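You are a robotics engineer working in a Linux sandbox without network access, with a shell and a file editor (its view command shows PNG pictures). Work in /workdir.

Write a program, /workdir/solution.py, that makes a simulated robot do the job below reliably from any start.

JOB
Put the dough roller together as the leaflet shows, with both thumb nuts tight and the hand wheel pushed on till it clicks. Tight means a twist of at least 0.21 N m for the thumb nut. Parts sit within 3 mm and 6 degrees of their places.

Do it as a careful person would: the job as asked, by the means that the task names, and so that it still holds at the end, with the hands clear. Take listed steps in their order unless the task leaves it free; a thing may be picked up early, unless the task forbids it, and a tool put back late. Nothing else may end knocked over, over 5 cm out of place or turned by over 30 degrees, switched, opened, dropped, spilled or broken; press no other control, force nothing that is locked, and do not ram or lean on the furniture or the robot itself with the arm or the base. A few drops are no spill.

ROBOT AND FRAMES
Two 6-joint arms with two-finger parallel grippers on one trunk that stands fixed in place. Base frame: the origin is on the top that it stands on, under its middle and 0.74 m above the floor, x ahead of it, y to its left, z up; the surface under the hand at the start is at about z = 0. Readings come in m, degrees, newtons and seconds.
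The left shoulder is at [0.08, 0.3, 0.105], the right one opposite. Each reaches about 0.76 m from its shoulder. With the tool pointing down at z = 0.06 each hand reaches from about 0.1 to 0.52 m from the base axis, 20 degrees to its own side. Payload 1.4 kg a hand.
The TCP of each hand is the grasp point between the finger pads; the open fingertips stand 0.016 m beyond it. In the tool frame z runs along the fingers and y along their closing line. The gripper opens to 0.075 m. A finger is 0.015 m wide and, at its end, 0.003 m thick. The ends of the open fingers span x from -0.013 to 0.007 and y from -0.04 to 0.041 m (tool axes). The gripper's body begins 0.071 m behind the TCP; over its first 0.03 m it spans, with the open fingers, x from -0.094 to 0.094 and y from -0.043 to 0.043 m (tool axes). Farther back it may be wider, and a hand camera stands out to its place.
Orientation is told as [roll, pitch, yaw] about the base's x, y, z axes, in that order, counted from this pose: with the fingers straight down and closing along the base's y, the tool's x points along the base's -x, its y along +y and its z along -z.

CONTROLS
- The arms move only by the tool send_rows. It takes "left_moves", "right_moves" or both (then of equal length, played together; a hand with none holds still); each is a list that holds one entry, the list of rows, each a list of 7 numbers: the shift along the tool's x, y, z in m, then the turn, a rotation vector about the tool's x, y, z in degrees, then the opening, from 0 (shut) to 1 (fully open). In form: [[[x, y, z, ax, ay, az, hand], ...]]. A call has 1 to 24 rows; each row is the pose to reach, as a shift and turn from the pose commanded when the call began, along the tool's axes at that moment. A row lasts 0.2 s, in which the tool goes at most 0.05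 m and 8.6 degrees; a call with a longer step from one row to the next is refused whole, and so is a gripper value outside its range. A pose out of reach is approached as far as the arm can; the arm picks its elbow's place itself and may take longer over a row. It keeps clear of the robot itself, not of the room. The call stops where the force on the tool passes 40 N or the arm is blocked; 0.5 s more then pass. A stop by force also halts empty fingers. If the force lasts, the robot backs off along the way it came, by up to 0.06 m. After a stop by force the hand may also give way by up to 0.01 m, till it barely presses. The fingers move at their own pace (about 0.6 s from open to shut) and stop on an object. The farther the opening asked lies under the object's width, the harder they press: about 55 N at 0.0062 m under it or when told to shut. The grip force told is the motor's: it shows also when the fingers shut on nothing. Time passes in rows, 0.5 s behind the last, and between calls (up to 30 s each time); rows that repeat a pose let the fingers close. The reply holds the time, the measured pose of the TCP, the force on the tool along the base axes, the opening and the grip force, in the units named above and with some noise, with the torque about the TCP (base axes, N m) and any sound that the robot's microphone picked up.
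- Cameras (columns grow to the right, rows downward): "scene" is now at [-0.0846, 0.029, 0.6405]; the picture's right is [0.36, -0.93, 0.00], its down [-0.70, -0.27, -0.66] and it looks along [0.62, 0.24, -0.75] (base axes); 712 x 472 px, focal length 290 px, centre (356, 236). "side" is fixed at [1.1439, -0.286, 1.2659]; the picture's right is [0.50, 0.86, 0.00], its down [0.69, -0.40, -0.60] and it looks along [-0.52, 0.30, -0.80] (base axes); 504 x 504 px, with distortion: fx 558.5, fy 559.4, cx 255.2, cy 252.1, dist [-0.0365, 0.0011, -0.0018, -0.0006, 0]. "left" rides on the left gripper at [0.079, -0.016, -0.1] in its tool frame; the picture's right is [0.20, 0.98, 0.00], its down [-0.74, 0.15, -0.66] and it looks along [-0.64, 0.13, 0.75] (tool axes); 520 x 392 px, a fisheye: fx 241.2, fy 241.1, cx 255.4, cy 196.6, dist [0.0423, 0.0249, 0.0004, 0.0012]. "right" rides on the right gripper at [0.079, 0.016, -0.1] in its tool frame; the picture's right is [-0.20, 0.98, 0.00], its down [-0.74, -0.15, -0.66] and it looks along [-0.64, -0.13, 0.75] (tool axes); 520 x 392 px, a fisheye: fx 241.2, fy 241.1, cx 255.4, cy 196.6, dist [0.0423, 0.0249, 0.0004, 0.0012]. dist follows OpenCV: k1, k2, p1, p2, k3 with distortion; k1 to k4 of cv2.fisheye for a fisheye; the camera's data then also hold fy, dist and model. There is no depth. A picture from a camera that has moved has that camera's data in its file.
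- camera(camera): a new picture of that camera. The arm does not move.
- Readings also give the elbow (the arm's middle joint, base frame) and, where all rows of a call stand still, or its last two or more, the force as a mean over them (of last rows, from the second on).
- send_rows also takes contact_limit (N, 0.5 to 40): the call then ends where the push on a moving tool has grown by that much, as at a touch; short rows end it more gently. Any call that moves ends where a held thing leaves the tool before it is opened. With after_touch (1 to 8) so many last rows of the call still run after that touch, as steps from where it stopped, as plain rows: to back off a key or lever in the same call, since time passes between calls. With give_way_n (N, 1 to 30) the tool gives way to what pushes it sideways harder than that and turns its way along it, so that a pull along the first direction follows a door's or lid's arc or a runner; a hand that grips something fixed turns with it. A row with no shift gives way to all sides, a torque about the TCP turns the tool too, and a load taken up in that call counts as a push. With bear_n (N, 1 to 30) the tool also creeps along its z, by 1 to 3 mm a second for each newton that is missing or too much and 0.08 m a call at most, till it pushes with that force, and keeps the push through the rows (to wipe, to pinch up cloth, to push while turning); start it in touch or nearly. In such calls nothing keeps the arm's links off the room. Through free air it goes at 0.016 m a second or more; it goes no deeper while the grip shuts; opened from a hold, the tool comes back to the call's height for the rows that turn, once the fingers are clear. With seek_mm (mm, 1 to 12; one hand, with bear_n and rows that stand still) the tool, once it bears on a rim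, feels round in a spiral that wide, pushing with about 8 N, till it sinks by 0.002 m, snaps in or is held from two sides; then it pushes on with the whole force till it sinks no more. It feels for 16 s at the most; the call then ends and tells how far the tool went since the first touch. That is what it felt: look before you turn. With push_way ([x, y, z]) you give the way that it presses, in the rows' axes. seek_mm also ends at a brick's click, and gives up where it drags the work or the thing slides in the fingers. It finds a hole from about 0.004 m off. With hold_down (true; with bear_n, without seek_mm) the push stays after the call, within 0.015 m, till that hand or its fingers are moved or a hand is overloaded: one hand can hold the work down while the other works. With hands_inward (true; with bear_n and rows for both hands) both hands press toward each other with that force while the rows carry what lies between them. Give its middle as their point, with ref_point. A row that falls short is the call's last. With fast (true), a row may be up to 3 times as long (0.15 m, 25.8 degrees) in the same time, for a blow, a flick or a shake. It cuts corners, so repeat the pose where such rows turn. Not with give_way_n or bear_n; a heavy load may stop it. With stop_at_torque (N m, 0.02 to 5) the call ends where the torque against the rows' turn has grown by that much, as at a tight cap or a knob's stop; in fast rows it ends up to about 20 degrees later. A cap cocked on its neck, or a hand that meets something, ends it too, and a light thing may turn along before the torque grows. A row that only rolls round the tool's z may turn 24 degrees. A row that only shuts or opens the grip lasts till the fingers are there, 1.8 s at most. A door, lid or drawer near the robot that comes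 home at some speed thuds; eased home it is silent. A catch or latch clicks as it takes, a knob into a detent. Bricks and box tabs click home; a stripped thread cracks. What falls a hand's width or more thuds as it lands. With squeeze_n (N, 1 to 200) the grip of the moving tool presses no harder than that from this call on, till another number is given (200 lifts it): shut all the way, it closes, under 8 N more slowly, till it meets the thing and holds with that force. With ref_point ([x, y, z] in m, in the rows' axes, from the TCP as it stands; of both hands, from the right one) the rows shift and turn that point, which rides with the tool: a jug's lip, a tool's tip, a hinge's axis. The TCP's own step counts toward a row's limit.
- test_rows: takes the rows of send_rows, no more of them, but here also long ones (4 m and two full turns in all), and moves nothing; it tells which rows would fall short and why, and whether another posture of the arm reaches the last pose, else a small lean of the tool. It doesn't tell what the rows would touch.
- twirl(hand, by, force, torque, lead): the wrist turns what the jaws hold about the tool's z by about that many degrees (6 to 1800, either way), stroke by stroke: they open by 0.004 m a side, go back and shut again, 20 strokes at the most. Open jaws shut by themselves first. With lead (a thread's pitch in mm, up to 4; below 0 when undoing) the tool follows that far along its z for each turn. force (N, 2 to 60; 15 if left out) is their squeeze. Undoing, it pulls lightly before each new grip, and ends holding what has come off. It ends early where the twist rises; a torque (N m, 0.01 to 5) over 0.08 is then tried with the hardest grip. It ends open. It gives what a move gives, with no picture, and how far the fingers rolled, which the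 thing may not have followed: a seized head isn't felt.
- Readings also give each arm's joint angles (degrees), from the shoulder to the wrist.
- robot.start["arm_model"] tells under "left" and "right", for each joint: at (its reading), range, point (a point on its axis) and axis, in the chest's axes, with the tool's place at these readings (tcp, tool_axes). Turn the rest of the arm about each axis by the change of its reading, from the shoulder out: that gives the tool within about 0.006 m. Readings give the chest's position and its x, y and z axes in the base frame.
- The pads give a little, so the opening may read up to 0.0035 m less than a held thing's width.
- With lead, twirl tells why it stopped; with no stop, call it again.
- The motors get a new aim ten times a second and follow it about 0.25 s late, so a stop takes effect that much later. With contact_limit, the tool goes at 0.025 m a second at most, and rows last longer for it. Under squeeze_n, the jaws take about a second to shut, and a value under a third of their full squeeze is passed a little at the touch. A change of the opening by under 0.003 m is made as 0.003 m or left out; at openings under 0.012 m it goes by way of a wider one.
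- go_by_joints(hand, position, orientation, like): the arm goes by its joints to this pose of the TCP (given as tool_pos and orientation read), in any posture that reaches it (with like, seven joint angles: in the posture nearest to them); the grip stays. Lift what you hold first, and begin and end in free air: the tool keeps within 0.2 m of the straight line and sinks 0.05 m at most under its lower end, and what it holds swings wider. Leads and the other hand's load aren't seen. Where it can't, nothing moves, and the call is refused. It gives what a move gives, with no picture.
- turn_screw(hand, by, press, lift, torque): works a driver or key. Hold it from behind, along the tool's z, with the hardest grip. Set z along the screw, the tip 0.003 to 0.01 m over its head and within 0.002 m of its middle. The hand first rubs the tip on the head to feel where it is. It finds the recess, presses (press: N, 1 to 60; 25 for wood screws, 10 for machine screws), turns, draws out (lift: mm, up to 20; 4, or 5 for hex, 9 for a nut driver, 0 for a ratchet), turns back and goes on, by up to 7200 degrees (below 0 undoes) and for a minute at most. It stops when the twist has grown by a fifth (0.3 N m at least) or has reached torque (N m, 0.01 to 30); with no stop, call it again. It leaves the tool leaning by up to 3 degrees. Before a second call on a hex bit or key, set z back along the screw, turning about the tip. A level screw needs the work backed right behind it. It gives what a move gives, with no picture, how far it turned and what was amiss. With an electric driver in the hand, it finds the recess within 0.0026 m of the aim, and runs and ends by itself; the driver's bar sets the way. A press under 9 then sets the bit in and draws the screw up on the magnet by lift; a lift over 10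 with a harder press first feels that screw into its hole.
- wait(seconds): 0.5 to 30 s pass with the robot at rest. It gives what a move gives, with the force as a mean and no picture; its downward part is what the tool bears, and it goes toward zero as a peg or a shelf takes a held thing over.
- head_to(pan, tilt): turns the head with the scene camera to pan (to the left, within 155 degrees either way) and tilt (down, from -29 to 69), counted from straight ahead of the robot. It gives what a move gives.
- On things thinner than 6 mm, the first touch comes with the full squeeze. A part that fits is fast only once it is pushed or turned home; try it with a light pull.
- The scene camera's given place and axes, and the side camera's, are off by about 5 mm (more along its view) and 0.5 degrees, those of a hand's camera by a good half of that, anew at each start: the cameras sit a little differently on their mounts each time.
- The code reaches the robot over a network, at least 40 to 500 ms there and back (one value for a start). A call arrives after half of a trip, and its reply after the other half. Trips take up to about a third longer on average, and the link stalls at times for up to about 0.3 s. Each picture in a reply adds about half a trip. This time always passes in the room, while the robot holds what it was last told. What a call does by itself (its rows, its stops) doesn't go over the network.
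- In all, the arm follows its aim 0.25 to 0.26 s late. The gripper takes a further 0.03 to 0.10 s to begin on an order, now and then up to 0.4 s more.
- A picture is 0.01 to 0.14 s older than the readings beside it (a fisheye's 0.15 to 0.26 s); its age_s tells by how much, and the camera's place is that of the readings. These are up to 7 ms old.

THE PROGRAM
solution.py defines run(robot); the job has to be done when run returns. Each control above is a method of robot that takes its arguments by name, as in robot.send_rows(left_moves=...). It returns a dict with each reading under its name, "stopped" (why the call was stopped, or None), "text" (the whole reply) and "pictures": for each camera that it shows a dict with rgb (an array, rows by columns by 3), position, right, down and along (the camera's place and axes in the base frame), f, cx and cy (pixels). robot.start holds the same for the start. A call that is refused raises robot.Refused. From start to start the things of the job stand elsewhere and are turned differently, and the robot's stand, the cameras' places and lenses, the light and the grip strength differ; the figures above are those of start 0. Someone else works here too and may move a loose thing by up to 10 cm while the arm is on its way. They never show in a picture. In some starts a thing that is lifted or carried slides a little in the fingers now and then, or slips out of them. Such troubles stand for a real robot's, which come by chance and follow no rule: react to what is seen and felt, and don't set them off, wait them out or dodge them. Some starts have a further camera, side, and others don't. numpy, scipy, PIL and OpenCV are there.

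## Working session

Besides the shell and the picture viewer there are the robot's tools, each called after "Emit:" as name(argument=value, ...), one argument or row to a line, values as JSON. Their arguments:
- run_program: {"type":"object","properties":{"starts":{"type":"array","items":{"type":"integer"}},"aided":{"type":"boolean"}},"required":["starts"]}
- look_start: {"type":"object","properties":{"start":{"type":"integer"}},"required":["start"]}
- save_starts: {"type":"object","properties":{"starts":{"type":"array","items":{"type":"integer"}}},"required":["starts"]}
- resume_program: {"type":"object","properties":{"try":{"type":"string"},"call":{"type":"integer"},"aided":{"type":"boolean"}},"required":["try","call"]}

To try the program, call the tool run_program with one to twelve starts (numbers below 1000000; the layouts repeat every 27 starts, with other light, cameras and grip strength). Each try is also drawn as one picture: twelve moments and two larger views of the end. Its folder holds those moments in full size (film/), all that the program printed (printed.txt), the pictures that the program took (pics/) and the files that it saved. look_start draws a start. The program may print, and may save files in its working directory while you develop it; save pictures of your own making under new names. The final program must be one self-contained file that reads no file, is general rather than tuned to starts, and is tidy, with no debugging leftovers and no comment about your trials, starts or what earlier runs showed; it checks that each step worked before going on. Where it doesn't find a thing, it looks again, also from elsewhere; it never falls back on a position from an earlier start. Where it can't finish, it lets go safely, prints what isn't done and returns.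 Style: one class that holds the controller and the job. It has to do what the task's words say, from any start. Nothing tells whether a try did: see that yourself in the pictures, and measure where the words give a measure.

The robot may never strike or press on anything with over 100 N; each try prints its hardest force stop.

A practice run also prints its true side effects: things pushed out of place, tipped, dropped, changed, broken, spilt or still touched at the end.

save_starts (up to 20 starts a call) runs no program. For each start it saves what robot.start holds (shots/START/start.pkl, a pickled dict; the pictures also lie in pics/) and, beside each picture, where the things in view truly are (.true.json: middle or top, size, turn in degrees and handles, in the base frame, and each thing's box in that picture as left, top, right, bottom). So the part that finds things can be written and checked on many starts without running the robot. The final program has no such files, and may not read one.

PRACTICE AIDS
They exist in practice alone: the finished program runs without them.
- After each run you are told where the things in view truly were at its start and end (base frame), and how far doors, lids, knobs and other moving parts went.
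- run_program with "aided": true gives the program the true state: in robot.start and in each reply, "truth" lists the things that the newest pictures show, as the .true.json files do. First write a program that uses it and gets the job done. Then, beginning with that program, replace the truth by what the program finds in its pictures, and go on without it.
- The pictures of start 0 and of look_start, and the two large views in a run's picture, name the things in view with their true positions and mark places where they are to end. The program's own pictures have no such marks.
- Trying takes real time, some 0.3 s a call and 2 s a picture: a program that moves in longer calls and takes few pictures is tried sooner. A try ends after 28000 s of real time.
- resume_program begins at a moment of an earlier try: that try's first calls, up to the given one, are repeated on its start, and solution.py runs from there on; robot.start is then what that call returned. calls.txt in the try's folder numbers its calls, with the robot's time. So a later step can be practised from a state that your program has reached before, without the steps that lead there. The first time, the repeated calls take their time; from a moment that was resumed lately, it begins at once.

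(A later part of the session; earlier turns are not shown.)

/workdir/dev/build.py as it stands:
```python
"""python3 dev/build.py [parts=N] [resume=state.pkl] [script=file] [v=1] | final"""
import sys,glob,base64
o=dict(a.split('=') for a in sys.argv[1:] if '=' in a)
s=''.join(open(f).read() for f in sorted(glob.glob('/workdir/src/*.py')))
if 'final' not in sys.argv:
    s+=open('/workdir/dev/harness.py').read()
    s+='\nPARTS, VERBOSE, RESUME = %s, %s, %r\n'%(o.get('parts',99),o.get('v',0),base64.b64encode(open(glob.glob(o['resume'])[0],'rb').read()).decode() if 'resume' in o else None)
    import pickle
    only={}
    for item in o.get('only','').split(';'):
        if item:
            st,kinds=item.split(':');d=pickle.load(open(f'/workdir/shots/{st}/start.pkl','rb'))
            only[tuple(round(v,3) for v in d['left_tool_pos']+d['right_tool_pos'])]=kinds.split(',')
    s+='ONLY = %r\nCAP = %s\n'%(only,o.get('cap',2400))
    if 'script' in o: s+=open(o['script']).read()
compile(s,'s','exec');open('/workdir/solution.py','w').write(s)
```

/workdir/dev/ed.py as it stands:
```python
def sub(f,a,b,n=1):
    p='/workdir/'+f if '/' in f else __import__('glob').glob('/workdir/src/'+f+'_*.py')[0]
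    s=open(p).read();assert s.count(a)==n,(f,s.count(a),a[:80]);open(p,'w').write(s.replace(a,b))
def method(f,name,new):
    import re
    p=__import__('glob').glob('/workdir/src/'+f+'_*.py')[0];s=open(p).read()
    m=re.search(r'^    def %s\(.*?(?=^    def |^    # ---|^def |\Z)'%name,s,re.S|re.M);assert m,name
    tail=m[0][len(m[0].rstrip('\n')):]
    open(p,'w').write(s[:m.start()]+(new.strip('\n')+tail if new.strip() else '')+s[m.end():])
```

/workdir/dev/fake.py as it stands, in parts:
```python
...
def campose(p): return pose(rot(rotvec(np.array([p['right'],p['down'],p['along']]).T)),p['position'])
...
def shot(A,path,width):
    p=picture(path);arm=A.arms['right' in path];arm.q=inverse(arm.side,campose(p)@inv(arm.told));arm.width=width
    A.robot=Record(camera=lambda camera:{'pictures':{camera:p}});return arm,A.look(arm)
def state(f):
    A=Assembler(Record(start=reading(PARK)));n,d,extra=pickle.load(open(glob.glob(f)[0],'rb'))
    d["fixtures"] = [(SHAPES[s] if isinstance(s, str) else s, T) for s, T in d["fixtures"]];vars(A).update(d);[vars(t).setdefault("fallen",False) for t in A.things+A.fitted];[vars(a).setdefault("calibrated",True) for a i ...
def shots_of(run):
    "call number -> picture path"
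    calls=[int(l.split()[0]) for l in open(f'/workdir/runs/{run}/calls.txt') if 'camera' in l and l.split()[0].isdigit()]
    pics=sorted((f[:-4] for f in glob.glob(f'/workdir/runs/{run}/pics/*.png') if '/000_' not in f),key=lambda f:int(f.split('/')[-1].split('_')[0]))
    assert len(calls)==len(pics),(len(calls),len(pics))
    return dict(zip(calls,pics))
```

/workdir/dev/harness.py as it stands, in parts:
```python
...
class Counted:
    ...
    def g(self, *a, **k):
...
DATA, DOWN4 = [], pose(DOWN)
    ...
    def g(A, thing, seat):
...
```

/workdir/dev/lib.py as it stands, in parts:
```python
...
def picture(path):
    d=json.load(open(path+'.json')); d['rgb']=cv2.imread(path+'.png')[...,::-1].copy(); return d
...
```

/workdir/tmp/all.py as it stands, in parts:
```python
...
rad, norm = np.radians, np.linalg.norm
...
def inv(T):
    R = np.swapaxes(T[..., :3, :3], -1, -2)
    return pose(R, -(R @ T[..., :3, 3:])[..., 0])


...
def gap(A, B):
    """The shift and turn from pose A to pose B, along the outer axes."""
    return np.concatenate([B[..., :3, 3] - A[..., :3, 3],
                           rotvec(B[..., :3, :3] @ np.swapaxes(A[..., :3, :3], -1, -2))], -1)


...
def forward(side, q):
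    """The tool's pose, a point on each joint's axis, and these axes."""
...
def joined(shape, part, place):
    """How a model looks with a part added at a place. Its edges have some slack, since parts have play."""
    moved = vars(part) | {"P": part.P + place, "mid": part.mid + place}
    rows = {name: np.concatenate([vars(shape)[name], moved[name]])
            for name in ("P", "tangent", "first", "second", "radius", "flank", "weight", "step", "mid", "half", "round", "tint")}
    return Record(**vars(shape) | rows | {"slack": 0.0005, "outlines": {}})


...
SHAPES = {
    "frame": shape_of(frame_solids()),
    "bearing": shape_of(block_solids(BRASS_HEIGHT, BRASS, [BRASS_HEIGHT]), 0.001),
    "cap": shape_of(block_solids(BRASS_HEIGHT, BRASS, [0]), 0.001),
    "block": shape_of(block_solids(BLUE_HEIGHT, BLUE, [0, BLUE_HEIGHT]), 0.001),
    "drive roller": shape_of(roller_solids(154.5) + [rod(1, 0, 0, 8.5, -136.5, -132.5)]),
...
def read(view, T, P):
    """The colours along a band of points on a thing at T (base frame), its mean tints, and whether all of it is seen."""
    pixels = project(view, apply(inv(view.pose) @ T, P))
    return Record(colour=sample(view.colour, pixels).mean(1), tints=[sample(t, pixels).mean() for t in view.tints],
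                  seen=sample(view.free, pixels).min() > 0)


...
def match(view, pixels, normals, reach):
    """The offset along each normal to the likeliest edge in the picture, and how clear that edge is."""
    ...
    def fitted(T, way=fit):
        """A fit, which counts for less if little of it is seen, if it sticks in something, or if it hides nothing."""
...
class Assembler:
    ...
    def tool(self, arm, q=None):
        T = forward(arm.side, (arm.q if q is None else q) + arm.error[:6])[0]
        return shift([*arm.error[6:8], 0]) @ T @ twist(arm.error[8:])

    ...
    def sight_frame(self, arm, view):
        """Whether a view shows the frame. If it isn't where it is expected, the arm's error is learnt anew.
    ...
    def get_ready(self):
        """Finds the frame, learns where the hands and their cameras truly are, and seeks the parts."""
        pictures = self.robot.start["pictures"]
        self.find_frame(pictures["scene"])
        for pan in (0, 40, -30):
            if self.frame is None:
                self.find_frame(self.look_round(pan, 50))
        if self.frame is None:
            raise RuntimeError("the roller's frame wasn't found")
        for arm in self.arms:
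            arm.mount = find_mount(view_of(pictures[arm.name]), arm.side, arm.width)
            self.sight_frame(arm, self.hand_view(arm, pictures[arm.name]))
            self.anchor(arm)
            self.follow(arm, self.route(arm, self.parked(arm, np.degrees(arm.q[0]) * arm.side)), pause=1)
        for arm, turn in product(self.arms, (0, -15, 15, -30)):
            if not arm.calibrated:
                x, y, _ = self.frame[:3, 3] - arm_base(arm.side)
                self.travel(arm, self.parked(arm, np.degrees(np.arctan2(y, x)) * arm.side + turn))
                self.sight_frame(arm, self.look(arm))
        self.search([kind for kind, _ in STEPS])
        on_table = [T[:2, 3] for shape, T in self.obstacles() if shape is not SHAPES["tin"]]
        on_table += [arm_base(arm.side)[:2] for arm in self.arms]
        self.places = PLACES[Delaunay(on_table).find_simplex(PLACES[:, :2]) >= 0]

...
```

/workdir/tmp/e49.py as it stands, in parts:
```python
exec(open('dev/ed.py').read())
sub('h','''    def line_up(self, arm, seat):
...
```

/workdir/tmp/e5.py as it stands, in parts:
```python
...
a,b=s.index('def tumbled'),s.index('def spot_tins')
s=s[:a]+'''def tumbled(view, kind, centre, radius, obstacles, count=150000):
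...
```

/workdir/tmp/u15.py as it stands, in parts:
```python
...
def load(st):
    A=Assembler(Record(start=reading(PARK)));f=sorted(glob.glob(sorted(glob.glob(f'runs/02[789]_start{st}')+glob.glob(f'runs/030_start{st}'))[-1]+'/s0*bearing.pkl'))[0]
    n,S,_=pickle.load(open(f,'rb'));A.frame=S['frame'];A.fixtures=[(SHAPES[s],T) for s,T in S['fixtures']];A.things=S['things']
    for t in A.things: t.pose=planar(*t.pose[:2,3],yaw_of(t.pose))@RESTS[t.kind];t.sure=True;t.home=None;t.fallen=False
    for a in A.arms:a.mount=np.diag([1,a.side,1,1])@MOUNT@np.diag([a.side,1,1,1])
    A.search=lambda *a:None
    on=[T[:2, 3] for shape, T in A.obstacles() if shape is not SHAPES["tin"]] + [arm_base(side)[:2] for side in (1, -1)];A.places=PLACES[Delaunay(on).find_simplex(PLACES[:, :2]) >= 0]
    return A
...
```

View /workdir/tmp/m.jpg

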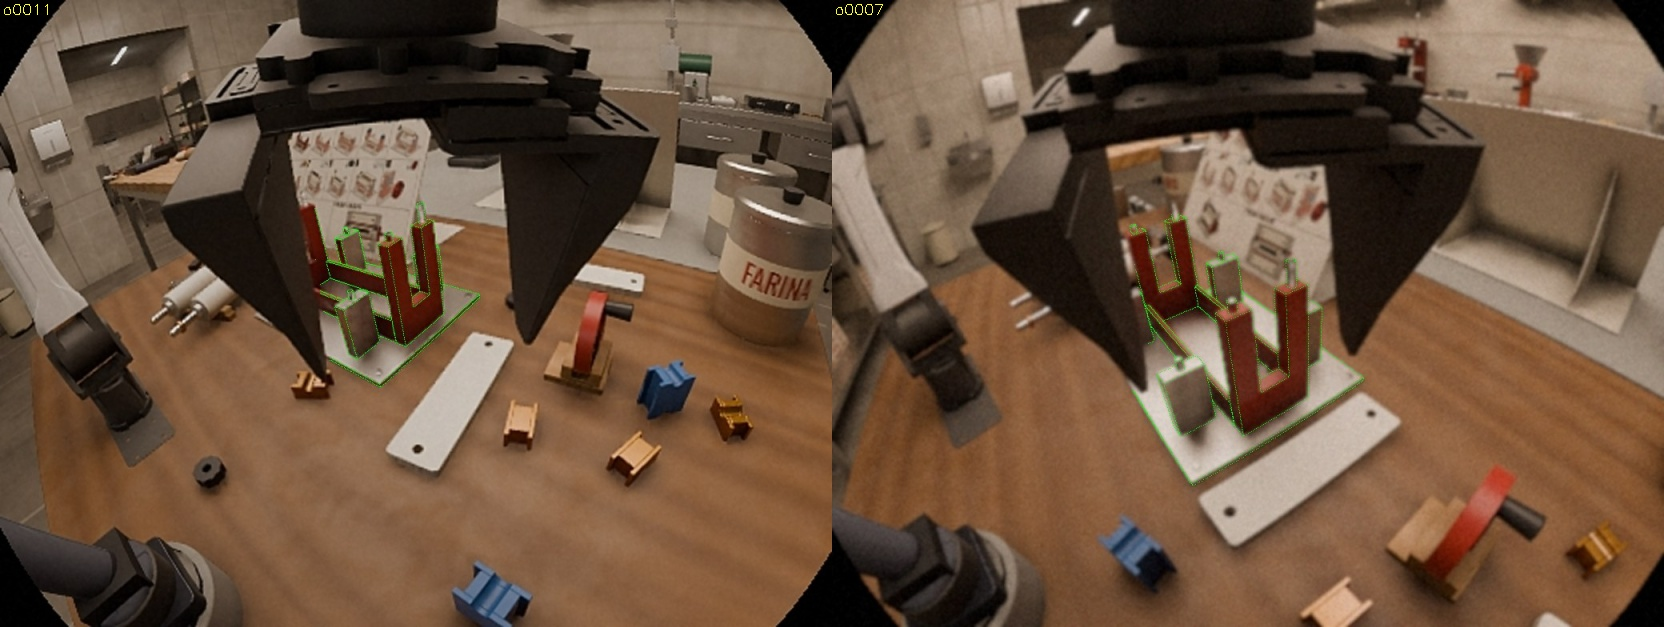

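```bash
cd /workdir && python3 - <<'EOF'
exec(open('dev/ed.py').read())
sub('h','product(self.arms, (0, -15, 15, -30))','product(self.arms, (-5, -20, 10, -35))')
EOF
cat > tmp/c9.py <<'EOF'
exec(open('dev/fake.py').read())
import re,copy
cv2.setNumThreads(1)
_seek=seek
def seek(*a,**k):
    global F;F=_seek(*a,**k);return F
MMDEG = np.array([1e3] * 3 + [180 / np.pi] * 3)
every=int(sys.argv[1]);tot=acc=bad=0
for run in sys.argv[2:]:
    run=run.split('/')[-1]
    try: pics=shots_of(run)
    except AssertionError: continue
    states=sorted(glob.glob(f'runs/{run}/s[0-9]*.pkl'));cur=None;lines=open(f'runs/{run}/log.txt').read().splitlines();k=0
    for i,l in enumerate(lines):
        m=re.match(r'\s*(\d+)\s+sight (\w+) (built|frame) q ([\d.]+) n (\d+) (None|\[.*?\]) err \[(.*?)\] \[(.*?)\] \[(.*?)\]',l)
        if not m or int(m[1]) not in pics: continue
        n=int(m[1]);failed=m[6]=='None';k+=1
        if not failed and (not every or k%every): continue
        ss=[s for s in states if int(s.split('/')[-1][1:5])<n]
        if not ss: continue
        if ss[-1]!=cur:
            cur=ss[-1];A,_=state(cur);A.built=SHAPES['frame']
            for t in A.fitted[:len(A.fitted)-any(w in cur for w in('screw','tighten','push'))]: A.built=joined(A.built,SHAPES[t.kind],(inv(A.frame)@t.pose)[:3,3])
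            held={a.name:a.held for a in A.arms}
        arm=A.arms[m[2]=='right'];holding=' held ' in lines[i-1]
        arm.held=held[arm.name] if holding else None
        if holding and arm.held is None: continue
        arm.error=np.r_[rad(np.array(m[7].split(),float)),np.array(m[8].split(),float)/1e3,np.array(m[9].split(),float)/MMDEG]
        arm,v=shot(A,pics[n],arm.held.width-.001 if holding else .048 if 'screw' in cur or 'tighten' in cur else .022 if 'push' in cur else .075)
        T0=A.tool(arm);arm.calibrated=False
        ok=A.sight_frame(arm,v);g=gap(T0,A.tool(arm))*MMDEG;tot+=1;acc+=ok
        wrong=ok and (norm(g[:3])>2.5 or norm(g[3:])>1.5);bad+=wrong
        if wrong or failed and ok: print(run,n,arm.name,cur.split('_')[-1],'holding',holding,'was',m[4],m[5],'failed',failed,'now %.2f %d'%(F.quality,F.support),g.round(1),flush=True)
print(tot,acc,bad)
EOF
export OMP_NUM_THREADS=1; (time python3 tmp/c9.py 0 runs/03[2-8]_start* runs/045_start* > tmp/c9a.txt 2>&1) 2>&1 | grep real & (time timeout 550 python3 tmp/c9.py 2 runs/045_start* > tmp/c9b.txt 2>&1) 2>&1 | grep real; wait; tail -40 tmp/c9a.txt | cut -c1-200; echo; tail -40 tmp/c9b.txt | cut -c1-200
```

```text
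real	0m0.476s
real	0m0.508s
Traceback (most recent call last):
  File "/workdir/tmp/c9.py", line 29, in <module>
    arm,v=shot(A,pics[n],arm.held.width-.001 if holding else .048 if 'screw' in cur or 'tighten' in cur else .022 if 'push' in cur else .075)
          ~~~~^^^^^^^^^^^^^^^^^^^^^^^^^^^^^^^^^^^^^^^^^^^^^^^^^^^^^^^^^^^^^^^^^^^^^^^^^^^^^^^^^^^^^^^^^^^^^^^^^^^^^^^^^^^^^^^^^^^^^^^^^^^^^^^
  File "<string>", line 20, in shot
AttributeError: 'types.SimpleNamespace' object has no attribute 'told'

Traceback (most recent call last):
  File "/workdir/tmp/c9.py", line 29, in <module>
    arm,v=shot(A,pics[n],arm.held.width-.001 if holding else .048 if 'screw' in cur or 'tighten' in cur else .022 if 'push' in cur else .075)
          ~~~~^^^^^^^^^^^^^^^^^^^^^^^^^^^^^^^^^^^^^^^^^^^^^^^^^^^^^^^^^^^^^^^^^^^^^^^^^^^^^^^^^^^^^^^^^^^^^^^^^^^^^^^^^^^^^^^^^^^^^^^^^^^^^^^
  File "<string>", line 20, in shot
AttributeError: 'types.SimpleNamespace' object has no attribute 'told'
```

```bash
cd /workdir && python3 - <<'EOF'
s=open('tmp/c9.py').read()
s=s.replace("        arm,v=shot(","        q=[d[5] for d in DATA if d[1]==arm.side and d[0]<=n][-1];arm.told=inv(forward(arm.side,q)[0])@campose(picture(pics[n]))\n        arm,v=shot(")
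s=s.replace("    except AssertionError: continue\n","    except AssertionError: continue\n    if not os.path.exists(f'runs/{run}/data.pkl'): continue\n    DATA=pickle.load(open(f'runs/{run}/data.pkl','rb'))\n")
open('tmp/c9.py','w').write(s)
EOF
export OMP_NUM_THREADS=1; (time timeout 550 python3 tmp/c9.py 0 runs/03[2-8]_start* runs/045_start* > tmp/c9a.txt 2>&1) 2>&1 | grep real & sleep 2; (time timeout 550 python3 tmp/c9.py 2 runs/045_start* > tmp/c9b.txt 2>&1) 2>&1 | grep real; wait; tail -40 tmp/c9a.txt | cut -c1-200; echo; tail -40 tmp/c9b.txt | cut -c1-200
```

```text
real	1m37.791s
real	9m7.010s
033_start64 197 right put.pkl holding True was 0.24 162 failed True now 0.90 906 [-19.6  -4.5  -4.8  -9.3   2.4   7. ]
033_start64 201 right put.pkl holding True was 0.24 183 failed True now 0.89 881 [-19.7  -4.6  -4.4  -9.3   2.5   7. ]
033_start64 205 right put.pkl holding True was 0.26 140 failed True now 0.90 830 [-19.2  -4.9  -4.3  -9.3   2.6   7. ]
033_start64 210 right put.pkl holding True was 0.24 118 failed True now 0.89 837 [-18.2  -5.9  -3.1  -9.3   2.7   6.9]
033_start64 213 right put.pkl holding True was 0.24 166 failed True now 0.88 834 [-18.6  -4.4  -4.9  -9.5   2.2   6.8]
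033_start64 215 right put.pkl holding True was 0.24 159 failed True now 0.88 867 [-19.2  -4.3  -5.4  -9.4   2.2   6.9]
033_start64 219 right put.pkl holding True was 0.25 202 failed True now 0.89 866 [-18.8  -4.6  -4.7  -9.5   2.4   6.8]
033_start64 223 right put.pkl holding True was 0.24 203 failed True now 0.89 861 [-18.9  -4.2  -4.7  -9.6   2.4   6.9]
033_start64 227 right put.pkl holding True was 0.23 171 failed True now 0.91 853 [-19.3  -4.2  -5.   -9.5   2.5   6.9]
033_start64 232 right put.pkl holding True was 0.26 125 failed True now 0.90 845 [-18.4  -4.8  -3.5  -9.6   2.6   6.7]
033_start64 235 right put.pkl holding True was 0.26 168 failed True now 0.89 835 [-18.9  -3.9  -4.7  -9.6   2.2   6.7]
033_start64 237 right put.pkl holding True was 0.22 117 failed True now 0.90 857 [-19.2  -4.2  -5.1  -9.4   2.3   6.8]
033_start64 241 right put.pkl holding True was 0.25 129 failed True now 0.88 818 [-18.8  -4.4  -5.2  -9.6   2.5   6.8]
033_start64 245 right put.pkl holding True was 0.26 222 failed True now 0.90 847 [-19.1  -4.3  -5.   -9.6   2.4   6.8]
033_start64 249 right put.pkl holding True was 0.24 194 failed True now 0.89 826 [-18.6  -4.5  -4.9  -9.7   2.6   6.7]
033_start64 254 right put.pkl holding True was 0.21 119 failed True now 0.88 826 [-18.2  -5.1  -3.7  -9.6   2.5   6.8]
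033_start64 257 right put.pkl holding True was 0.25 208 failed True now 0.89 836 [-18.7  -4.1  -4.7  -9.6   2.2   6.8]
033_start64 259 right put.pkl holding True was 0.24 158 failed True now 0.89 859 [-19.1  -4.1  -5.2  -9.4   2.2   7. ]
033_start64 263 right put.pkl holding True was 0.24 200 failed True now 0.90 884 [-19.3  -4.2  -4.7  -9.5   2.4   6.8]
033_start64 267 right put.pkl holding True was 0.24 186 failed True now 0.90 876 [-19.   -4.4  -4.7  -9.5   2.5   6.8]
033_start64 271 right put.pkl holding True was 0.22 113 failed True now 0.90 872 [-18.7  -4.4  -4.5  -9.6   2.5   6.8]
033_start64 276 right put.pkl holding True was 0.24 206 failed True now 0.89 876 [-18.4  -5.2  -3.4  -9.5   2.4   6.8]
033_start64 279 right put.pkl holding True was 0.26 211 failed True now 0.90 829 [-18.7  -4.2  -4.9  -9.5   2.1   6.8]
033_start64 407 right put.pkl holding True was 0.30 155 failed True now 0.83 520 [-17.6  -5.   -2.3  -8.8   2.5   6.7]
033_start64 446 right put.pkl holding True was 0.26 154 failed True now 0.66 569 [-14.5  -4.5  -4.2  -8.9   3.7   6.7]
033_start64 459 right put.pkl holding True was 0.26 177 failed True now 0.82 669 [-18.7  -5.5  -1.4  -9.    2.4   7. ]
033_start64 463 right put.pkl holding True was 0.23 141 failed True now 0.83 674 [-18.8  -5.3  -1.3  -9.1   2.5   7. ]
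033_start64 468 right put.pkl holding True was 0.25 158 failed True now 0.82 680 [-18.6  -5.4  -0.5  -9.    2.6   6.9]
033_start64 471 right put.pkl holding True was 0.25 128 failed True now 0.78 600 [-16.6  -4.9  -2.   -9.    3.2   7. ]
033_start64 473 right put.pkl holding True was 0.28 183 failed True now 0.81 705 [-19.5  -4.7  -1.8  -9.1   2.3   7. ]
033_start64 481 right put.pkl holding True was 0.24 147 failed True now 0.80 663 [-19.2  -4.5  -1.4  -9.1   2.5   6.9]
033_start64 485 right put.pkl holding True was 0.27 151 failed True now 0.81 673 [-19.4  -4.4  -1.5  -9.2   2.5   6.9]
033_start64 1050 right put.pkl holding True was 0.40 592 failed True now 0.70 545 [-14.3   1.2  -4.8  -8.7   0.9   4.7]
033_start64 1052 right put.pkl holding True was 0.26 321 failed True now 0.75 502 [-13.1   0.3  -4.9  -8.9   1.    4.4]
033_start64 1056 right put.pkl holding True was 0.30 303 failed True now 0.78 542 [-14.8   0.7  -5.6  -8.7   1.3   4.9]
033_start64 1060 right put.pkl holding True was 0.29 351 failed True now 0.73 537 [-14.6   0.7  -4.9  -8.7   1.    4.8]
033_start64 1063 right put.pkl holding True was 0.29 357 failed True now 0.73 470 [-13.   -1.1  -5.2  -9.1   1.2   3.7]
033_start64 1066 right put.pkl holding True was 0.52 623 failed True now 0.75 498 [-13.2  -1.6  -5.   -8.8   1.4   4.6]
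033_start75 465 right put.pkl holding True was 0.24 374 failed True now 0.73 916 [ 4.3  1.8  6.2  1.5 -1.5  0.3]
159 46 46

045_start136 155 right block.pkl holding False was 0.87 517 failed False now 0.81 427 [ 1.9  2.5 -1.1  0.1 -0.3 -0. ]
045_start136 829 right plate.pkl holding False was 0.77 760 failed False now 0.77 690 [-1.7 -0.5 -7.1  0.2 -1.3 -0.1]
045_start136 835 right plate.pkl holding False was 0.79 565 failed False now 0.81 651 [ 2.6  2.9 -3.4 -0.2 -0.6 -0.2]
045_start137 302 right put.pkl holding True was 0.78 433 failed False now 0.70 424 [-2.4  0.3  0.9 -0.2 -0.4 -0.1]
045_start137 363 left put.pkl holding True was 0.75 925 failed False now 0.71 672 [ 1.5  0.2 -2.1  0.   0.2  0.1]
045_start138 344 left put.pkl holding True was 0.82 1044 failed False now 0.82 675 [ 1.6  0.2 -2.4  0.1  0.6  0.2]
045_start140 39 left put.pkl holding True was 0.86 1104 failed False now 0.68 902 [ 1.2  1.7 -2.  -0.6 -0.4 -0.6]
045_start140 167 right put.pkl holding True was 0.62 416 failed False now 0.71 531 [ 2.7 -0.1 -1.9  0.3  0.2  0.4]
045_start150 380 left put.pkl holding False was 0.87 416 failed False now 0.83 427 [-2.3  0.4  0.9 -0.1 -2.   0.1]
045_start154 476 right put.pkl holding True was 0.84 453 failed False now 0.72 479 [ 2.8  3.1 -0.3 -0.6  0.3  0. ]
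045_start154 754 right screw.pkl holding False was 0.81 1654 failed False now 0.66 910 [ 0.4 -1.1 -3.1  0.7 -0.1  0.1]
045_start161 270 left put.pkl holding True was 0.77 405 failed False now 0.74 419 [-1.8 -2.9  1.9  1.3 -0.5 -0.3]
045_start161 296 left put.pkl holding True was 0.74 415 failed False now 0.80 415 [-2.6 -0.2 -0.4 -0.3 -1.  -0.1]
045_start161 464 right put.pkl holding True was 0.81 1178 failed False now 0.69 674 [-0.7  2.5  2.  -0.6 -0.1 -0.4]
880 604 14
```

```bash
cd /workdir && head -8 tmp/c9a.txt | cut -c1-170; python3 dev/build.py final && rm -rf tmp/src_049 && cp -r src tmp/src_049 && cp solution.py tmp/solution_049.py && wc -l solution.py && grep -nE "open\(|pickle|print\(|imwrite" solution.py; awk 'length>135' solution.py | wc -l
```

```text
033_start64 173 right put.pkl holding True was 0.25 167 failed True now 0.89 738 [-19.5  -4.3  -6.   -9.2   2.5   6.9]
033_start64 175 right put.pkl holding True was 0.24 213 failed True now 0.88 844 [-18.6  -4.5  -5.9  -9.5   2.3   6.7]
033_start64 179 right put.pkl holding True was 0.24 200 failed True now 0.90 852 [-18.7  -4.5  -5.5  -9.5   2.3   6.8]
033_start64 183 right put.pkl holding True was 0.25 201 failed True now 0.88 810 [-18.4  -4.7  -4.8  -9.7   2.5   6.7]
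033_start64 188 right put.pkl holding True was 0.23 159 failed True now 0.89 842 [-18.2  -5.2  -3.7  -9.5   2.4   6.7]
033_start64 191 right put.pkl holding True was 0.23 195 failed True now 0.89 860 [-18.7  -4.8  -4.8  -9.3   2.2   6.9]
033_start64 193 right put.pkl holding True was 0.24 169 failed True now 0.89 906 [-19.7  -4.6  -4.8  -9.2   2.3   7. ]
033_start64 197 right put.pkl holding True was 0.24 162 failed True now 0.90 906 [-19.6  -4.5  -4.8  -9.3   2.4   7. ]
2112 solution.py
2104:            print(f"Done: all parts are seated, the nuts took {twists[0]:.2f} and {twists[1]:.2f} N m, and the wheel clicked.")
2106:            print(f"Stopped: {trouble}. Not done: {', '.join(kind for kind, _ in undone)}.")
0
```

Emit:
run_program(
  starts=[172,158,159,160,162,163,164,165,166,167,168,170],
)

```text
start 172: the program ran to its end; ended at 3606 s after 1660 calls; force stops 0; side effects: none; picture: runs/049_start172/film.png
truly, at the start (base frame, m): 
truly, at the end (base frame, m): bronze bush middle [0.42, 0.031, 0.06], turned -87.0 degrees; bronze bush middle [0.408, 0.26, 0.127], turned -86.0 degrees; gap block middle [0.408, 0.26, 0.094], turned -87.0 degrees; bronze bush middle [0.407, 0.26, 0.06], turned 92.0 degrees; bronze bush middle [0.278, 0.233, 0.01], turned 24.0 degrees; gap block middle [0.421, 0.03, 0.094], turned 93.0 degrees; long roller middle [0.414, 0.139, 0.069], turned 3.0 degrees; short roller middle [0.414, 0.151, 0.116], turned 3.0 degrees; top bridge middle [0.248, 0.633, 0.011], turned 33.0 degrees; feed board middle [0.323, -0.054, 0.006], turned -16.0 degrees; feed board middle [0.428, -0.367, 0.006], turned 2.0 degrees; thumb nut middle [0.533, -0.16, 0.009], turned -117.0 degrees; thumb nut middle [0.682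, 0.052, 0.009], turned 107.0 degrees; hand wheel middle [0.461, -0.233, 0.052], turned -179.0 degrees; roller rest middle [0.375, 0.4, 0.011], turned -78.0 degrees
Stopped: the cap couldn't be put in. Not done: cap, cap, bridge, nut, nut, plate, plate, wheel.

start 158: the program ran to its end; ended at 1662 s after 769 calls; force stops 0; side effects: none; picture: runs/049_start158/film.png
truly, at the start (base frame, m): 
truly, at the end (base frame, m): bronze bush middle [0.397, 0.093, 0.06], turned 85.0 degrees; bronze bush middle [0.397, 0.093, 0.127], turned -95.0 degrees; gap block middle [0.415, 0.323, 0.094], turned -94.0 degrees; bronze bush middle [0.415, 0.323, 0.06], turned 86.0 degrees; bronze bush middle [0.415, 0.323, 0.127], turned -94.0 degrees; gap block middle [0.397, 0.093, 0.094], turned 85.0 degrees; long roller middle [0.405, 0.204, 0.069], turned -5.0 degrees; short roller middle [0.407, 0.214, 0.116], turned -5.0 degrees; top bridge middle [0.406, 0.208, 0.149], turned 86.0 degrees; feed board middle [0.474, 0.203, 0.084], turned 86.0 degrees; feed board middle [0.338, 0.213, 0.084], turned 86.0 degrees; thumb nut middle [0.442, 0.32, 0.155], turned -46.0 degrees; thumb nut middle [0.425, 0.091, 0.155], turned -105.0 degrees; hand wheel middle [0.393, 0.05, 0.069], turned -5.0 degrees; roller rest middle [0.378, 0.476, 0.011], turned -91.0 degrees
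Done: all parts are seated, the nuts took 0.58 and 0.57 N m, and the wheel clicked.

start 159: the program ran to its end; ended at 1679 s after 805 calls; force stops 1, the hardest at 40 N; side effects: none; picture: runs/049_start159/film.png
truly, at the start (base frame, m): 
truly, at the end (base frame, m): bronze bush middle [0.358, 0.095, 0.06], turned 90.0 degrees; bronze bush middle [0.357, 0.326, 0.127], turned -90.0 degrees; gap block middle [0.357, 0.326, 0.094], turned -90.0 degrees; bronze bush middle [0.358, 0.326, 0.06], turned 90.0 degrees; bronze bush middle [0.358, 0.096, 0.127], turned 90.0 degrees; gap block middle [0.358, 0.095, 0.094], turned -90.0 degrees; long roller middle [0.358, 0.206, 0.069], turned 0.0 degrees; short roller middle [0.358, 0.217, 0.116], turned 0.0 degrees; top bridge middle [0.359, 0.21, 0.149], turned -90.0 degrees; feed board middle [0.425, 0.21, 0.084], turned -90.0 degrees; feed board middle [0.289, 0.21, 0.084], turned -90.0 degrees; thumb nut middle [0.386, 0.095, 0.155], turned -140.0 degrees; thumb nut middle [0.386, 0.325, 0.155], turned 129.0 degrees; hand wheel middle [0.359, 0.053, 0.069], turned 0.0 degrees; roller rest middle [0.298, 0.497, 0.011], turned -86.0 degrees
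Done: all parts are seated, the nuts took 0.50 and 0.53 N m, and the wheel clicked.

start 160: the program ran to its end; ended at 1674 s after 764 calls; force stops 0; side effects: none; picture: runs/049_start160/film.png
truly, at the start (base frame, m): 
truly, at the end (base frame, m): bronze bush middle [0.408, 0.233, 0.06], turned 83.0 degrees; bronze bush middle [0.408, 0.233, 0.127], turned -97.0 degrees; gap block middle [0.409, 0.233, 0.094], turned -97.0 degrees; bronze bush middle [0.38, 0.003, 0.06], turned 83.0 degrees; bronze bush middle [0.38, 0.004, 0.127], turned -97.0 degrees; gap block middle [0.38, 0.004, 0.094], turned -97.0 degrees; long roller middle [0.394, 0.114, 0.069], turned -7.0 degrees; short roller middle [0.395, 0.125, 0.116], turned -7.0 degrees; top bridge middle [0.394, 0.118, 0.149], turned -97.0 degrees; feed board middle [0.461, 0.111, 0.084], turned 83.0 degrees; feed board middle [0.326, 0.126, 0.084], turned -97.0 degrees; thumb nut middle [0.408, 0.001, 0.155], turned 80.0 degrees; thumb nut middle [0.436, 0.229, 0.155], turned 8.0 degrees; hand wheel middle [0.376, -0.038, 0.069], turned -7.0 degrees; roller rest middle [0.374, 0.397, 0.011], turned -116.0 degrees
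Done: all parts are seated, the nuts took 0.53 and 0.59 N m, and the wheel clicked.

start 162: the program ran to its end; ended at 1462 s after 475 calls; force stops 0; side effects: none; picture: runs/049_start162/film.png
truly, at the start (base frame, m): 
truly, at the end (base frame, m): bronze bush middle [0.386, 0.375, 0.06], turned 94.0 degrees; bronze bush middle [0.417, -0.223, 0.013], turned 74.0 degrees; gap block middle [0.147, 0.193, 0.024], turned -133.0 degrees; bronze bush middle [0.134, 0.097, 0.01], turned 112.0 degrees; bronze bush middle [0.223, -0.055, 0.01], turned 21.0 degrees; gap block middle [0.301, -0.184, 0.024], turned 118.0 degrees; long roller middle [0.23, 0.468, 0.034], turned -82.0 degrees; short roller middle [0.229, 0.548, 0.034], turned -82.0 degrees; top bridge middle [0.318, 0.702, 0.011], turned -164.0 degrees; feed board middle [0.297, 0.029, 0.006], turned 5.0 degrees; feed board middle [0.62, 0.002, 0.006], turned 99.0 degrees; thumb nut middle [0.545, -0.24, 0.009], turned -101.0 degrees; thumb nut middle [0.44, 0.044, 0.009], turned -177.0 degrees; hand wheel middle [0.493, -0.058, 0.052], turned -8.0 degrees; roller rest middle [0.23, 0.507, 0.011], turned -82.0 degrees
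Stopped: the bearing couldn't be put in. Not done: bearing, drive roller, block, block, upper roller, cap, cap, bridge, nut, nut, plate, plate, wheel.

start 163: the program ran to its end; ended at 1631 s after 746 calls; force stops 0; side effects: none; picture: runs/049_start163/film.png
truly, at the start (base frame, m): 
truly, at the end (base frame, m): bronze bush middle [0.391, 0.068, 0.06], turned -91.0 degrees; bronze bush middle [0.397, 0.299, 0.127], turned -91.0 degrees; gap block middle [0.391, 0.068, 0.094], turned -92.0 degrees; bronze bush middle [0.396, 0.299, 0.06], turned -91.0 degrees; bronze bush middle [0.391, 0.069, 0.127], turned -91.0 degrees; gap block middle [0.397, 0.299, 0.094], turned 89.0 degrees; long roller middle [0.393, 0.179, 0.069], turned -1.0 degrees; short roller middle [0.395, 0.19, 0.116], turned -2.0 degrees; top bridge middle [0.394, 0.183, 0.149], turned 89.0 degrees; feed board middle [0.463, 0.182, 0.084], turned -91.0 degrees; feed board middle [0.325, 0.185, 0.084], turned 89.0 degrees; thumb nut middle [0.424, 0.297, 0.155], turned 27.0 degrees; thumb nut middle [0.42, 0.067, 0.155], turned 98.0 degrees; hand wheel middle [0.389, 0.025, 0.069], turned -1.0 degrees; roller rest middle [0.302, 0.448, 0.011], turned -71.0 degrees
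Done: all parts are seated, the nuts took 0.52 and 0.60 N m, and the wheel clicked.

start 164: the program ran to its end; ended at 2006 s after 831 calls; force stops 0; side effects: none; picture: runs/049_start164/film.png
truly, at the start (base frame, m): 
truly, at the end (base frame, m): bronze bush middle [0.352, 0.134, 0.06], turned 100.0 degrees; bronze bush middle [0.31, 0.361, 0.127], turned -79.0 degrees; gap block middle [0.31, 0.361, 0.094], turned 101.0 degrees; bronze bush middle [0.31, 0.361, 0.06], turned 101.0 degrees; bronze bush middle [0.352, 0.135, 0.127], turned -80.0 degrees; gap block middle [0.352, 0.134, 0.094], turned 100.0 degrees; long roller middle [0.332, 0.244, 0.069], turned 10.0 degrees; short roller middle [0.33, 0.254, 0.116], turned 10.0 degrees; top bridge middle [0.331, 0.248, 0.149], turned -80.0 degrees; feed board middle [0.399, 0.26, 0.084], turned -79.0 degrees; feed board middle [0.264, 0.235, 0.084], turned 101.0 degrees; thumb nut middle [0.338, 0.366, 0.155], turned 11.0 degrees; thumb nut middle [0.38, 0.14, 0.155], turned -110.0 degrees; hand wheel middle [0.359, 0.092, 0.069], turned 10.0 degrees; roller rest middle [0.135, 0.503, 0.011], turned -89.0 degrees; dough roller leaflet middle [0.528, 0.428, 0.133], turned -76.0 degrees
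Done: all parts are seated, the nuts took 0.51 and 0.55 N m, and the wheel clicked.

start 165: the program ran to its end; ended at 1526 s after 696 calls; force stops 0; side effects: none; picture: runs/049_start165/film.png
truly, at the start (base frame, m): 
truly, at the end (base frame, m): bronze bush middle [0.408, 0.092, 0.06], turned 96.0 degrees; bronze bush middle [0.384, 0.322, 0.127], turned -84.0 degrees; gap block middle [0.385, 0.322, 0.094], turned -84.0 degrees; bronze bush middle [0.384, 0.322, 0.06], turned 96.0 degrees; bronze bush middle [0.409, 0.092, 0.127], turned -85.0 degrees; gap block middle [0.408, 0.092, 0.094], turned 96.0 degrees; long roller middle [0.397, 0.203, 0.069], turned 6.0 degrees; short roller middle [0.396, 0.213, 0.116], turned 6.0 degrees; top bridge middle [0.397, 0.207, 0.149], turned -84.0 degrees; feed board middle [0.464, 0.214, 0.084], turned -84.0 degrees; feed board middle [0.329, 0.2, 0.084], turned 96.0 degrees; thumb nut middle [0.436, 0.095, 0.155], turned 115.0 degrees; thumb nut middle [0.412, 0.324, 0.155], turned -21.0 degrees; hand wheel middle [0.413, 0.05, 0.069], turned 6.0 degrees; roller rest middle [0.341, 0.443, 0.011], turned -89.0 degrees
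Done: all parts are seated, the nuts took 0.50 and 0.48 N m, and the wheel clicked.

start 166: the program ran to its end; ended at 1846 s after 777 calls; force stops 0; side effects: none; picture: runs/049_start166/film.png
truly, at the start (base frame, m): 
truly, at the end (base frame, m): bronze bush middle [0.411, 0.076, 0.06], turned 94.0 degrees; bronze bush middle [0.411, 0.076, 0.127], turned -86.0 degrees; gap block middle [0.411, 0.077, 0.094], turned 94.0 degrees; bronze bush middle [0.392, 0.306, 0.06], turned 95.0 degrees; bronze bush middle [0.393, 0.306, 0.127], turned -85.0 degrees; gap block middle [0.393, 0.306, 0.094], turned 95.0 degrees; long roller middle [0.402, 0.187, 0.069], turned 5.0 degrees; short roller middle [0.402, 0.198, 0.116], turned 4.0 degrees; top bridge middle [0.402, 0.191, 0.149], turned 95.0 degrees; feed board middle [0.47, 0.196, 0.084], turned -86.0 degrees; feed board middle [0.335, 0.186, 0.084], turned 94.0 degrees; thumb nut middle [0.421, 0.308, 0.155], turned 82.0 degrees; thumb nut middle [0.439, 0.078, 0.155], turned -115.0 degrees; hand wheel middle [0.414, 0.034, 0.069], turned 5.0 degrees; roller rest middle [0.361, 0.447, 0.011], turned -84.0 degrees
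Done: all parts are seated, the nuts took 0.48 and 0.52 N m, and the wheel clicked.

start 167: the program ran to its end; ended at 1875 s after 765 calls; force stops 0; side effects: none; picture: runs/049_start167/film.png
truly, at the start (base frame, m): 
truly, at the end (base frame, m): bronze bush middle [0.296, 0.364, 0.06], turned 102.0 degrees; bronze bush middle [0.345, 0.139, 0.127], turned 102.0 degrees; gap block middle [0.296, 0.364, 0.094], turned -78.0 degrees; bronze bush middle [0.345, 0.138, 0.06], turned 102.0 degrees; bronze bush middle [0.296, 0.364, 0.127], turned 102.0 degrees; gap block middle [0.345, 0.139, 0.094], turned -78.0 degrees; long roller middle [0.321, 0.247, 0.069], turned 12.0 degrees; short roller middle [0.32, 0.258, 0.116], turned 12.0 degrees; top bridge middle [0.321, 0.25, 0.149], turned 102.0 degrees; feed board middle [0.388, 0.265, 0.084], turned -78.0 degrees; feed board middle [0.254, 0.237, 0.084], turned -78.0 degrees; thumb nut middle [0.373, 0.145, 0.155], turned 52.0 degrees; thumb nut middle [0.324, 0.369, 0.155], turned -14.0 degrees; hand wheel middle [0.354, 0.097, 0.069], turned 12.0 degrees; roller rest middle [0.154, 0.537, 0.011], turned -54.0 degrees; dough roller leaflet middle [0.485, 0.526, 0.133], turned -78.0 degrees
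Done: all parts are seated, the nuts took 0.51 and 0.51 N m, and the wheel clicked.

start 168: the program ran to its end; ended at 1982 s after 799 calls; force stops 0; side effects: none; picture: runs/049_start168/film.png
truly, at the start (base frame, m): 
truly, at the end (base frame, m): bronze bush middle [0.427, 0.01, 0.06], turned 85.0 degrees; bronze bush middle [0.444, 0.241, 0.127], turned -95.0 degrees; gap block middle [0.426, 0.011, 0.094], turned -94.0 degrees; bronze bush middle [0.445, 0.241, 0.06], turned -95.0 degrees; bronze bush middle [0.426, 0.011, 0.127], turned -95.0 degrees; gap block middle [0.444, 0.241, 0.094], turned -95.0 degrees; long roller middle [0.436, 0.122, 0.069], turned -5.0 degrees; short roller middle [0.435, 0.132, 0.116], turned -4.0 degrees; top bridge middle [0.436, 0.126, 0.149], turned -95.0 degrees; feed board middle [0.503, 0.12, 0.084], turned -95.0 degrees; feed board middle [0.367, 0.131, 0.084], turned 85.0 degrees; thumb nut middle [0.473, 0.238, 0.155], turned -6.0 degrees; thumb nut middle [0.454, 0.009, 0.155], turned -21.0 degrees; hand wheel middle [0.423, -0.032, 0.069], turned -4.0 degrees; roller rest middle [0.354, 0.389, 0.011], turned -99.0 degrees
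Done: all parts are seated, the nuts took 0.54 and 0.55 N m, and the wheel clicked.

start 170: the program ran to its end; ended at 1694 s after 805 calls; force stops 0; side effects: none; picture: runs/049_start170/film.png
truly, at the start (base frame, m): 
truly, at the end (base frame, m): bronze bush middle [0.453, 0.201, 0.127], turned -97.0 degrees; gap block middle [0.424, -0.028, 0.094], turned -97.0 degrees; bronze bush middle [0.424, -0.028, 0.06], turned 83.0 degrees; bronze bush middle [0.424, -0.027, 0.127], turned -97.0 degrees; gap block middle [0.453, 0.201, 0.094], turned 83.0 degrees; long roller middle [0.438, 0.083, 0.069], turned -7.0 degrees; short roller middle [0.438, 0.093, 0.116], turned -7.0 degrees; top bridge middle [0.439, 0.087, 0.149], turned -97.0 degrees; feed board middle [0.507, 0.078, 0.084], turned -97.0 degrees; feed board middle [0.371, 0.095, 0.084], turned -97.0 degrees; thumb nut middle [0.481, 0.197, 0.155], turned -69.0 degrees; thumb nut middle [0.452, -0.031, 0.155], turned -16.0 degrees; hand wheel middle [0.419, -0.07, 0.069], turned -7.0 degrees; roller rest middle [0.383, 0.421, 0.011], turned -80.0 degrees
Done: all parts are seated, the nuts took 0.55 and 0.55 N m, and the wheel clicked.
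```

```bash
cd /workdir; sed -n 1,110p runs/049_start162/calls.txt | cut -c1-110; ls runs/049_start162/pics | grep png | tr '\n' ' ' | cut -c1-1500
```

```text
1 2.5 s go_by_joints
2 5.1 s send_rows
3 6.8 s go_by_joints
4 9.6 s send_rows
5 14.4 s send_rows
6 17.8 s send_rows
7 18.1 s camera
8 21.4 s send_rows
9 21.6 s camera
10 25.0 s send_rows
11 25.3 s camera
12 29.0 s send_rows
13 29.3 s camera
14 35.7 s send_rows
15 39.1 s send_rows
16 42.7 s send_rows
17 44.7 s head_to
18 44.9 s camera
19 50.3 s head_to
20 50.6 s camera
21 58.0 s send_rows
22 63.4 s send_rows
23 64.9 s head_to
24 65.2 s camera
25 71.2 s send_rows
26 71.5 s camera
27 74.6 s send_rows
28 74.9 s camera
29 79.5 s send_rows
30 79.8 s camera
31 82.2 s send_rows
32 84.8 s send_rows
33 86.8 s send_rows
34 88.3 s send_rows
35 90.7 s send_rows
36 96.4 s send_rows
37 97.4 s send_rows
38 97.7 s camera
39 100.2 s send_rows
40 100.6 s camera
41 103.4 s send_rows
42 106.0 s send_rows
43 108.6 s send_rows
44 108.9 s camera
45 111.7 s send_rows
46 114.3 s send_rows
47 114.7 s camera
48 117.3 s send_rows
49 117.6 s camera
50 122.5 s send_rows
51 122.8 s camera
52 124.0 s send_rows
53 125.4 s send_rows
54 127.8 s send_rows
55 129.4 s send_rows
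56 129.7 s camera
57 136.0 s send_rows
58 137.4 s send_rows
59 137.8 s camera
60 140.3 s send_rows
61 142.9 s send_rows
62 145.1 s send_rows
63 147.8 s send_rows
64 150.4 s send_rows
65 151.9 s send_rows
66 154.7 s send_rows
67 157.6 s send_rows
68 158.6 s go_by_joints
69 159.6 s go_by_joints
70 162.0 s send_rows
71 168.1 s send_rows
72 169.8 s send_rows
73 175.4 s send_rows
74 179.1 s send_rows
75 179.4 s camera
76 188.2 s send_rows
77 191.0 s send_rows
78 196.7 s send_rows
79 199.7 s send_rows
80 200.2 s camera
81 203.7 s send_rows
82 204.0 s camera
83 210.0 s send_rows
84 212.2 s send_rows
85 212.6 s camera
86 220.4 s send_rows
87 224.0 s send_rows
88 229.7 s send_rows
89 231.7 s send_rows
90 231.9 s camera
91 234.3 s send_rows
92 236.4 s send_rows
93 237.8 s send_rows
94 240.4 s send_rows
95 246.2 s send_rows
96 248.2 s send_rows
97 248.5 s camera
98 251.3 s send_rows
99 253.9 s send_rows
100 254.9 s send_rows
101 256.3 s send_rows
102 258.8 s send_rows
103 264.0 s send_rows
104 269.7 s send_rows
105 274.9 s send_rows
106 275.2 s camera
107 281.6 s send_rows
108 286.8 s send_rows
109 292.0 s send_rows
110 292.4 s camera
000_left.png 000_right.png 000_scene.png 000_side.png 009_right.png 012_right.png 014_right.png 017_right.png 024_scene.png 027_scene.png 033_scene.png 036_left.png 038_left.png 041_left.png 052_left.png 054_left.png 059_left.png 063_left.png 066_left.png 069_left.png 075_left.png 079_left.png 099_right.png 105_left.png 108_left.png 111_left.png 117_right.png 126_right.png 136_left.png 141_right.png 144_right.png 146_right.png 149_right.png 152_right.png 156_right.png 159_right.png 162_right.png 165_right.png 169_right.png 172_right.png 178_left.png 184_right.png 186_right.png 189_right.png 195_scene.png 197_scene.png 201_scene.png 203_left.png 209_right.png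 214_left.png 220_right.png 229_right.png 235_right.png 244_right.png 250_right.png 259_right.png 263_right.png 273_right.png 281_right.png 284_right.png 287_right.png 290_right.png 292_right.png 294_right.png 296_right.png 298_right.png 304_left.png 309_right.png 311_right.png 317_scene.png 319_scene.png 323_scene.png 325_left.png 330_right.png 333_left.png 338_right.png 343_left.png 349_right.png 351_right.png 356_left.png 361_right.png 364_right.png 369_left.png 375_scene.png 378_right.png 380_right.png 385_left.png 391_right.png 394_right.png 400_right.png 407_right.png 409_right.png 415_left.png 417_left.png 424_left.png 431_left.png 439_left.png 445_left.png 452_left.png 458_left.png 466_left.png 474_left.png 479_right.png 487_right.png 498_left.png 507_left.png 509_left.png 514_right.png 522_right.png 
```

```bash
cd /workdir && ls runs/049_start172/pics | grep png | sed 's/.png//' | sort -n | tr '\n' ' ' | cut -c1-6000; cat dev/mont.py
```

```text
000_left 000_right 000_scene 000_side 009_right 012_right 014_right 017_right 024_scene 027_scene 033_scene 035_left 044_right 048_right 052_right 059_left 068_left 070_left 074_left 078_left 082_left 084_left 090_left 093_left 102_left 105_left 109_left 111_left 114_left 116_left 122_left 124_left 133_left 136_left 139_left 141_left 147_left 153_right 155_right 162_left 172_left 174_left 176_left 179_left 181_left 186_left 190_right 199_right 201_right 205_right 209_right 215_right 219_right 221_right 226_right 231_left 238_left 240_left 245_left 247_left 252_left 258_right 261_right 266_left 273_left 275_left 279_left 282_left 284_left 289_left 291_left 293_left 296_left 308_left 310_left 314_left 323_left 328_right 332_left 334_left 337_left 339_left 343_left 345_left 348_left 350_left 354_right 361_right 371_left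 378_left 380_left 382_left 384_left 387_left 389_left 394_left 396_left 399_left 401_left 404_left 406_left 409_left 411_left 415_left 417_left 419_left 422_left 424_left 428_left 430_left 432_left 436_left 440_left 447_left 454_left 456_left 458_left 460_left 464_left 466_left 470_left 472_left 475_left 477_left 479_left 482_left 485_left 487_left 491_left 495_left 497_left 500_left 502_left 506_left 509_left 512_left 515_left 519_left 526_left 532_left 534_left 537_left 542_left 544_left 547_left 549_left 553_left 555_left 557_left 560_left 562_left 567_left 571_left 573_left 576_left 578_left 580_left 582_left 585_left 587_left 589_left 591_left 593_left 597_left 601_left 608_left 615_left 617_left 619_left 621_left 625_left 627_left 629_left 631_left 634_left 636_left 638_left 642_left 644_left 647_left 649_left 652_left 654_left 658_left 660_left 664_left 666_left 668_left 671_left 676_left 684_left 693_left 695_left 698_left 700_left 702_left 705_left 707_left 709_left 711_left 714_left 716_left 718_left 720_left 723_left 726_left 730_left 734_left 738_left 742_left 745_left 747_left 750_left 752_left 755_left 759_left 767_left 773_left 775_left 777_left 779_left 782_left 784_left 786_left 789_left 791_left 795_left 797_left 799_left 803_left 805_left 809_left 812_left 814_left 817_left 819_left 823_left 825_left 828_left 832_left 839_left 849_left 851_left 853_left 857_left 860_left 863_left 865_left 868_left 871_left 873_left 876_left 878_left 882_left 884_left 887_left 890_left 893_left 895_left 897_left 900_left 902_left 905_left 907_left 910_left 915_left 922_left 929_left 931_left 935_left 937_left 940_left 942_left 946_left 948_left 951_left 953_left 955_left 957_left 959_left 962_left 964_left 966_left 968_left 971_left 973_left 975_left 977_left 979_left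 983_left 988_left 996_left 1003_left 1010_left 1016_left 1018_left 1022_left 1024_left 1026_left 1030_left 1032_left 1034_left 1036_left 1039_left 1041_left 1045_left 1047_left 1050_left 1052_left 1055_left 1057_left 1061_left 1063_left 1066_left 1068_left 1071_left 1073_left 1076_left 1081_left 1088_left 1094_left 1096_left 1100_left 1102_left 1104_left 1107_left 1109_left 1112_left 1114_left 1116_left 1119_left 1121_left 1124_left 1126_left 1129_left 1131_left 1134_left 1137_left 1140_left 1142_left 1145_left 1147_left 1150_left 1154_left 1161_left 1170_left 1172_left 1174_left 1177_left 1179_left 1182_left 1184_left 1188_left 1190_left 1194_left 1196_left 1198_left 1200_left 1202_left 1205_left 1207_left 1209_left 1211_left 1214_left 1216_left 1220_left 1222_left 1224_left 1227_left 1232_left 1240_left 1246_left 1248_left 1250_left 1254_left 1256_left 1259_left 1261_left 1263_left 1266_left 1268_left 1271_left 1273_left 1276_left 1278_left 1281_left 1283_left 1285_left 1287_left 1290_left 1292_left 1294_left 1298_left 1300_left 1303_left 1306_left 1311_left 1319_left 1325_left 1327_left 1331_left 1335_left 1340_left 1343_left 1345_left 1349_left 1352_left 1354_left 1356_left 1359_left 1361_left 1363_left 1365_left 1368_left 1370_left 1374_left 1378_left 1380_left 1384_left 1386_left 1390_left 1394_left 1396_left 1399_left 1403_left 1410_left 1417_left 1419_left 1422_left 1424_left 1427_left 1429_left 1433_left 1435_left 1438_left 1440_left 1444_left 1447_left 1449_left 1452_left 1455_left 1458_left 1460_left 1462_left 1466_left 1469_left 1471_left 1474_left 1478_left 1480_left 1482_left 1485_left 1490_left 1497_left 1505_left 1507_left 1511_left 1513_left 1515_left 1518_left 1520_left 1523_left 1526_left 1528_left 1530_left 1534_left 1536_left 1538_left 1540_left 1542_left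 1545_left 1547_left 1550_left 1552_left 1555_left 1557_left 1560_left 1562_left 1564_left 1568_left 1570_left 1575_left 1578_left 1583_left 1590_left 1598_left 1600_left 1602_left 1604_left 1606_left 1610_left 1612_left 1614_left 1616_left 1619_left 1621_left 1623_left 1626_left 1628_left 1630_left 1632_left 1634_left 1636_left 1639_left 1641_left 1643_left 1645_left 1648_left 1653_left 1661_left 1668_left 1670_left 1674_left 1676_left 1679_left 1681_left 1685_left 1687_left 1691_left 1693_left 1697_left 1701_left 1703_left 1706_left 1708_left 1711_left 1713_left 1716_left 1718_left 1721_left 1723_left 1726_left 1731_left 
import sys,cv2,numpy as np
# usage: mont.py out cols scale rot files...
out,cols,sc,rot=sys.argv[1],int(sys.argv[2]),float(sys.argv[3]),int(sys.argv[4]); ims=[]
for f in sys.argv[5:]:
    im=cv2.imread(f)
    if rot and ('left' in f or 'right' in f): im=im[::-1,::-1]
    im=cv2.resize(im,None,fx=sc,fy=sc,interpolation=cv2.INTER_CUBIC if sc>=1 else cv2.INTER_AREA)
    cv2.putText(im,f.split('/')[-1][:-4],(2,14),0,0.5,(0,255,255),1); ims.append(im)
h=max(i.shape[0] for i in ims);w=max(i.shape[1] for i in ims);rows=-(-len(ims)//cols)
W=np.zeros((rows*h,cols*w,3),np.uint8)
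for k,im in enumerate(ims): W[k//cols*h:k//cols*h+im.shape[0],k%cols*w:k%cols*w+im.shape[1]]=im
cv2.imwrite(out,W)
```

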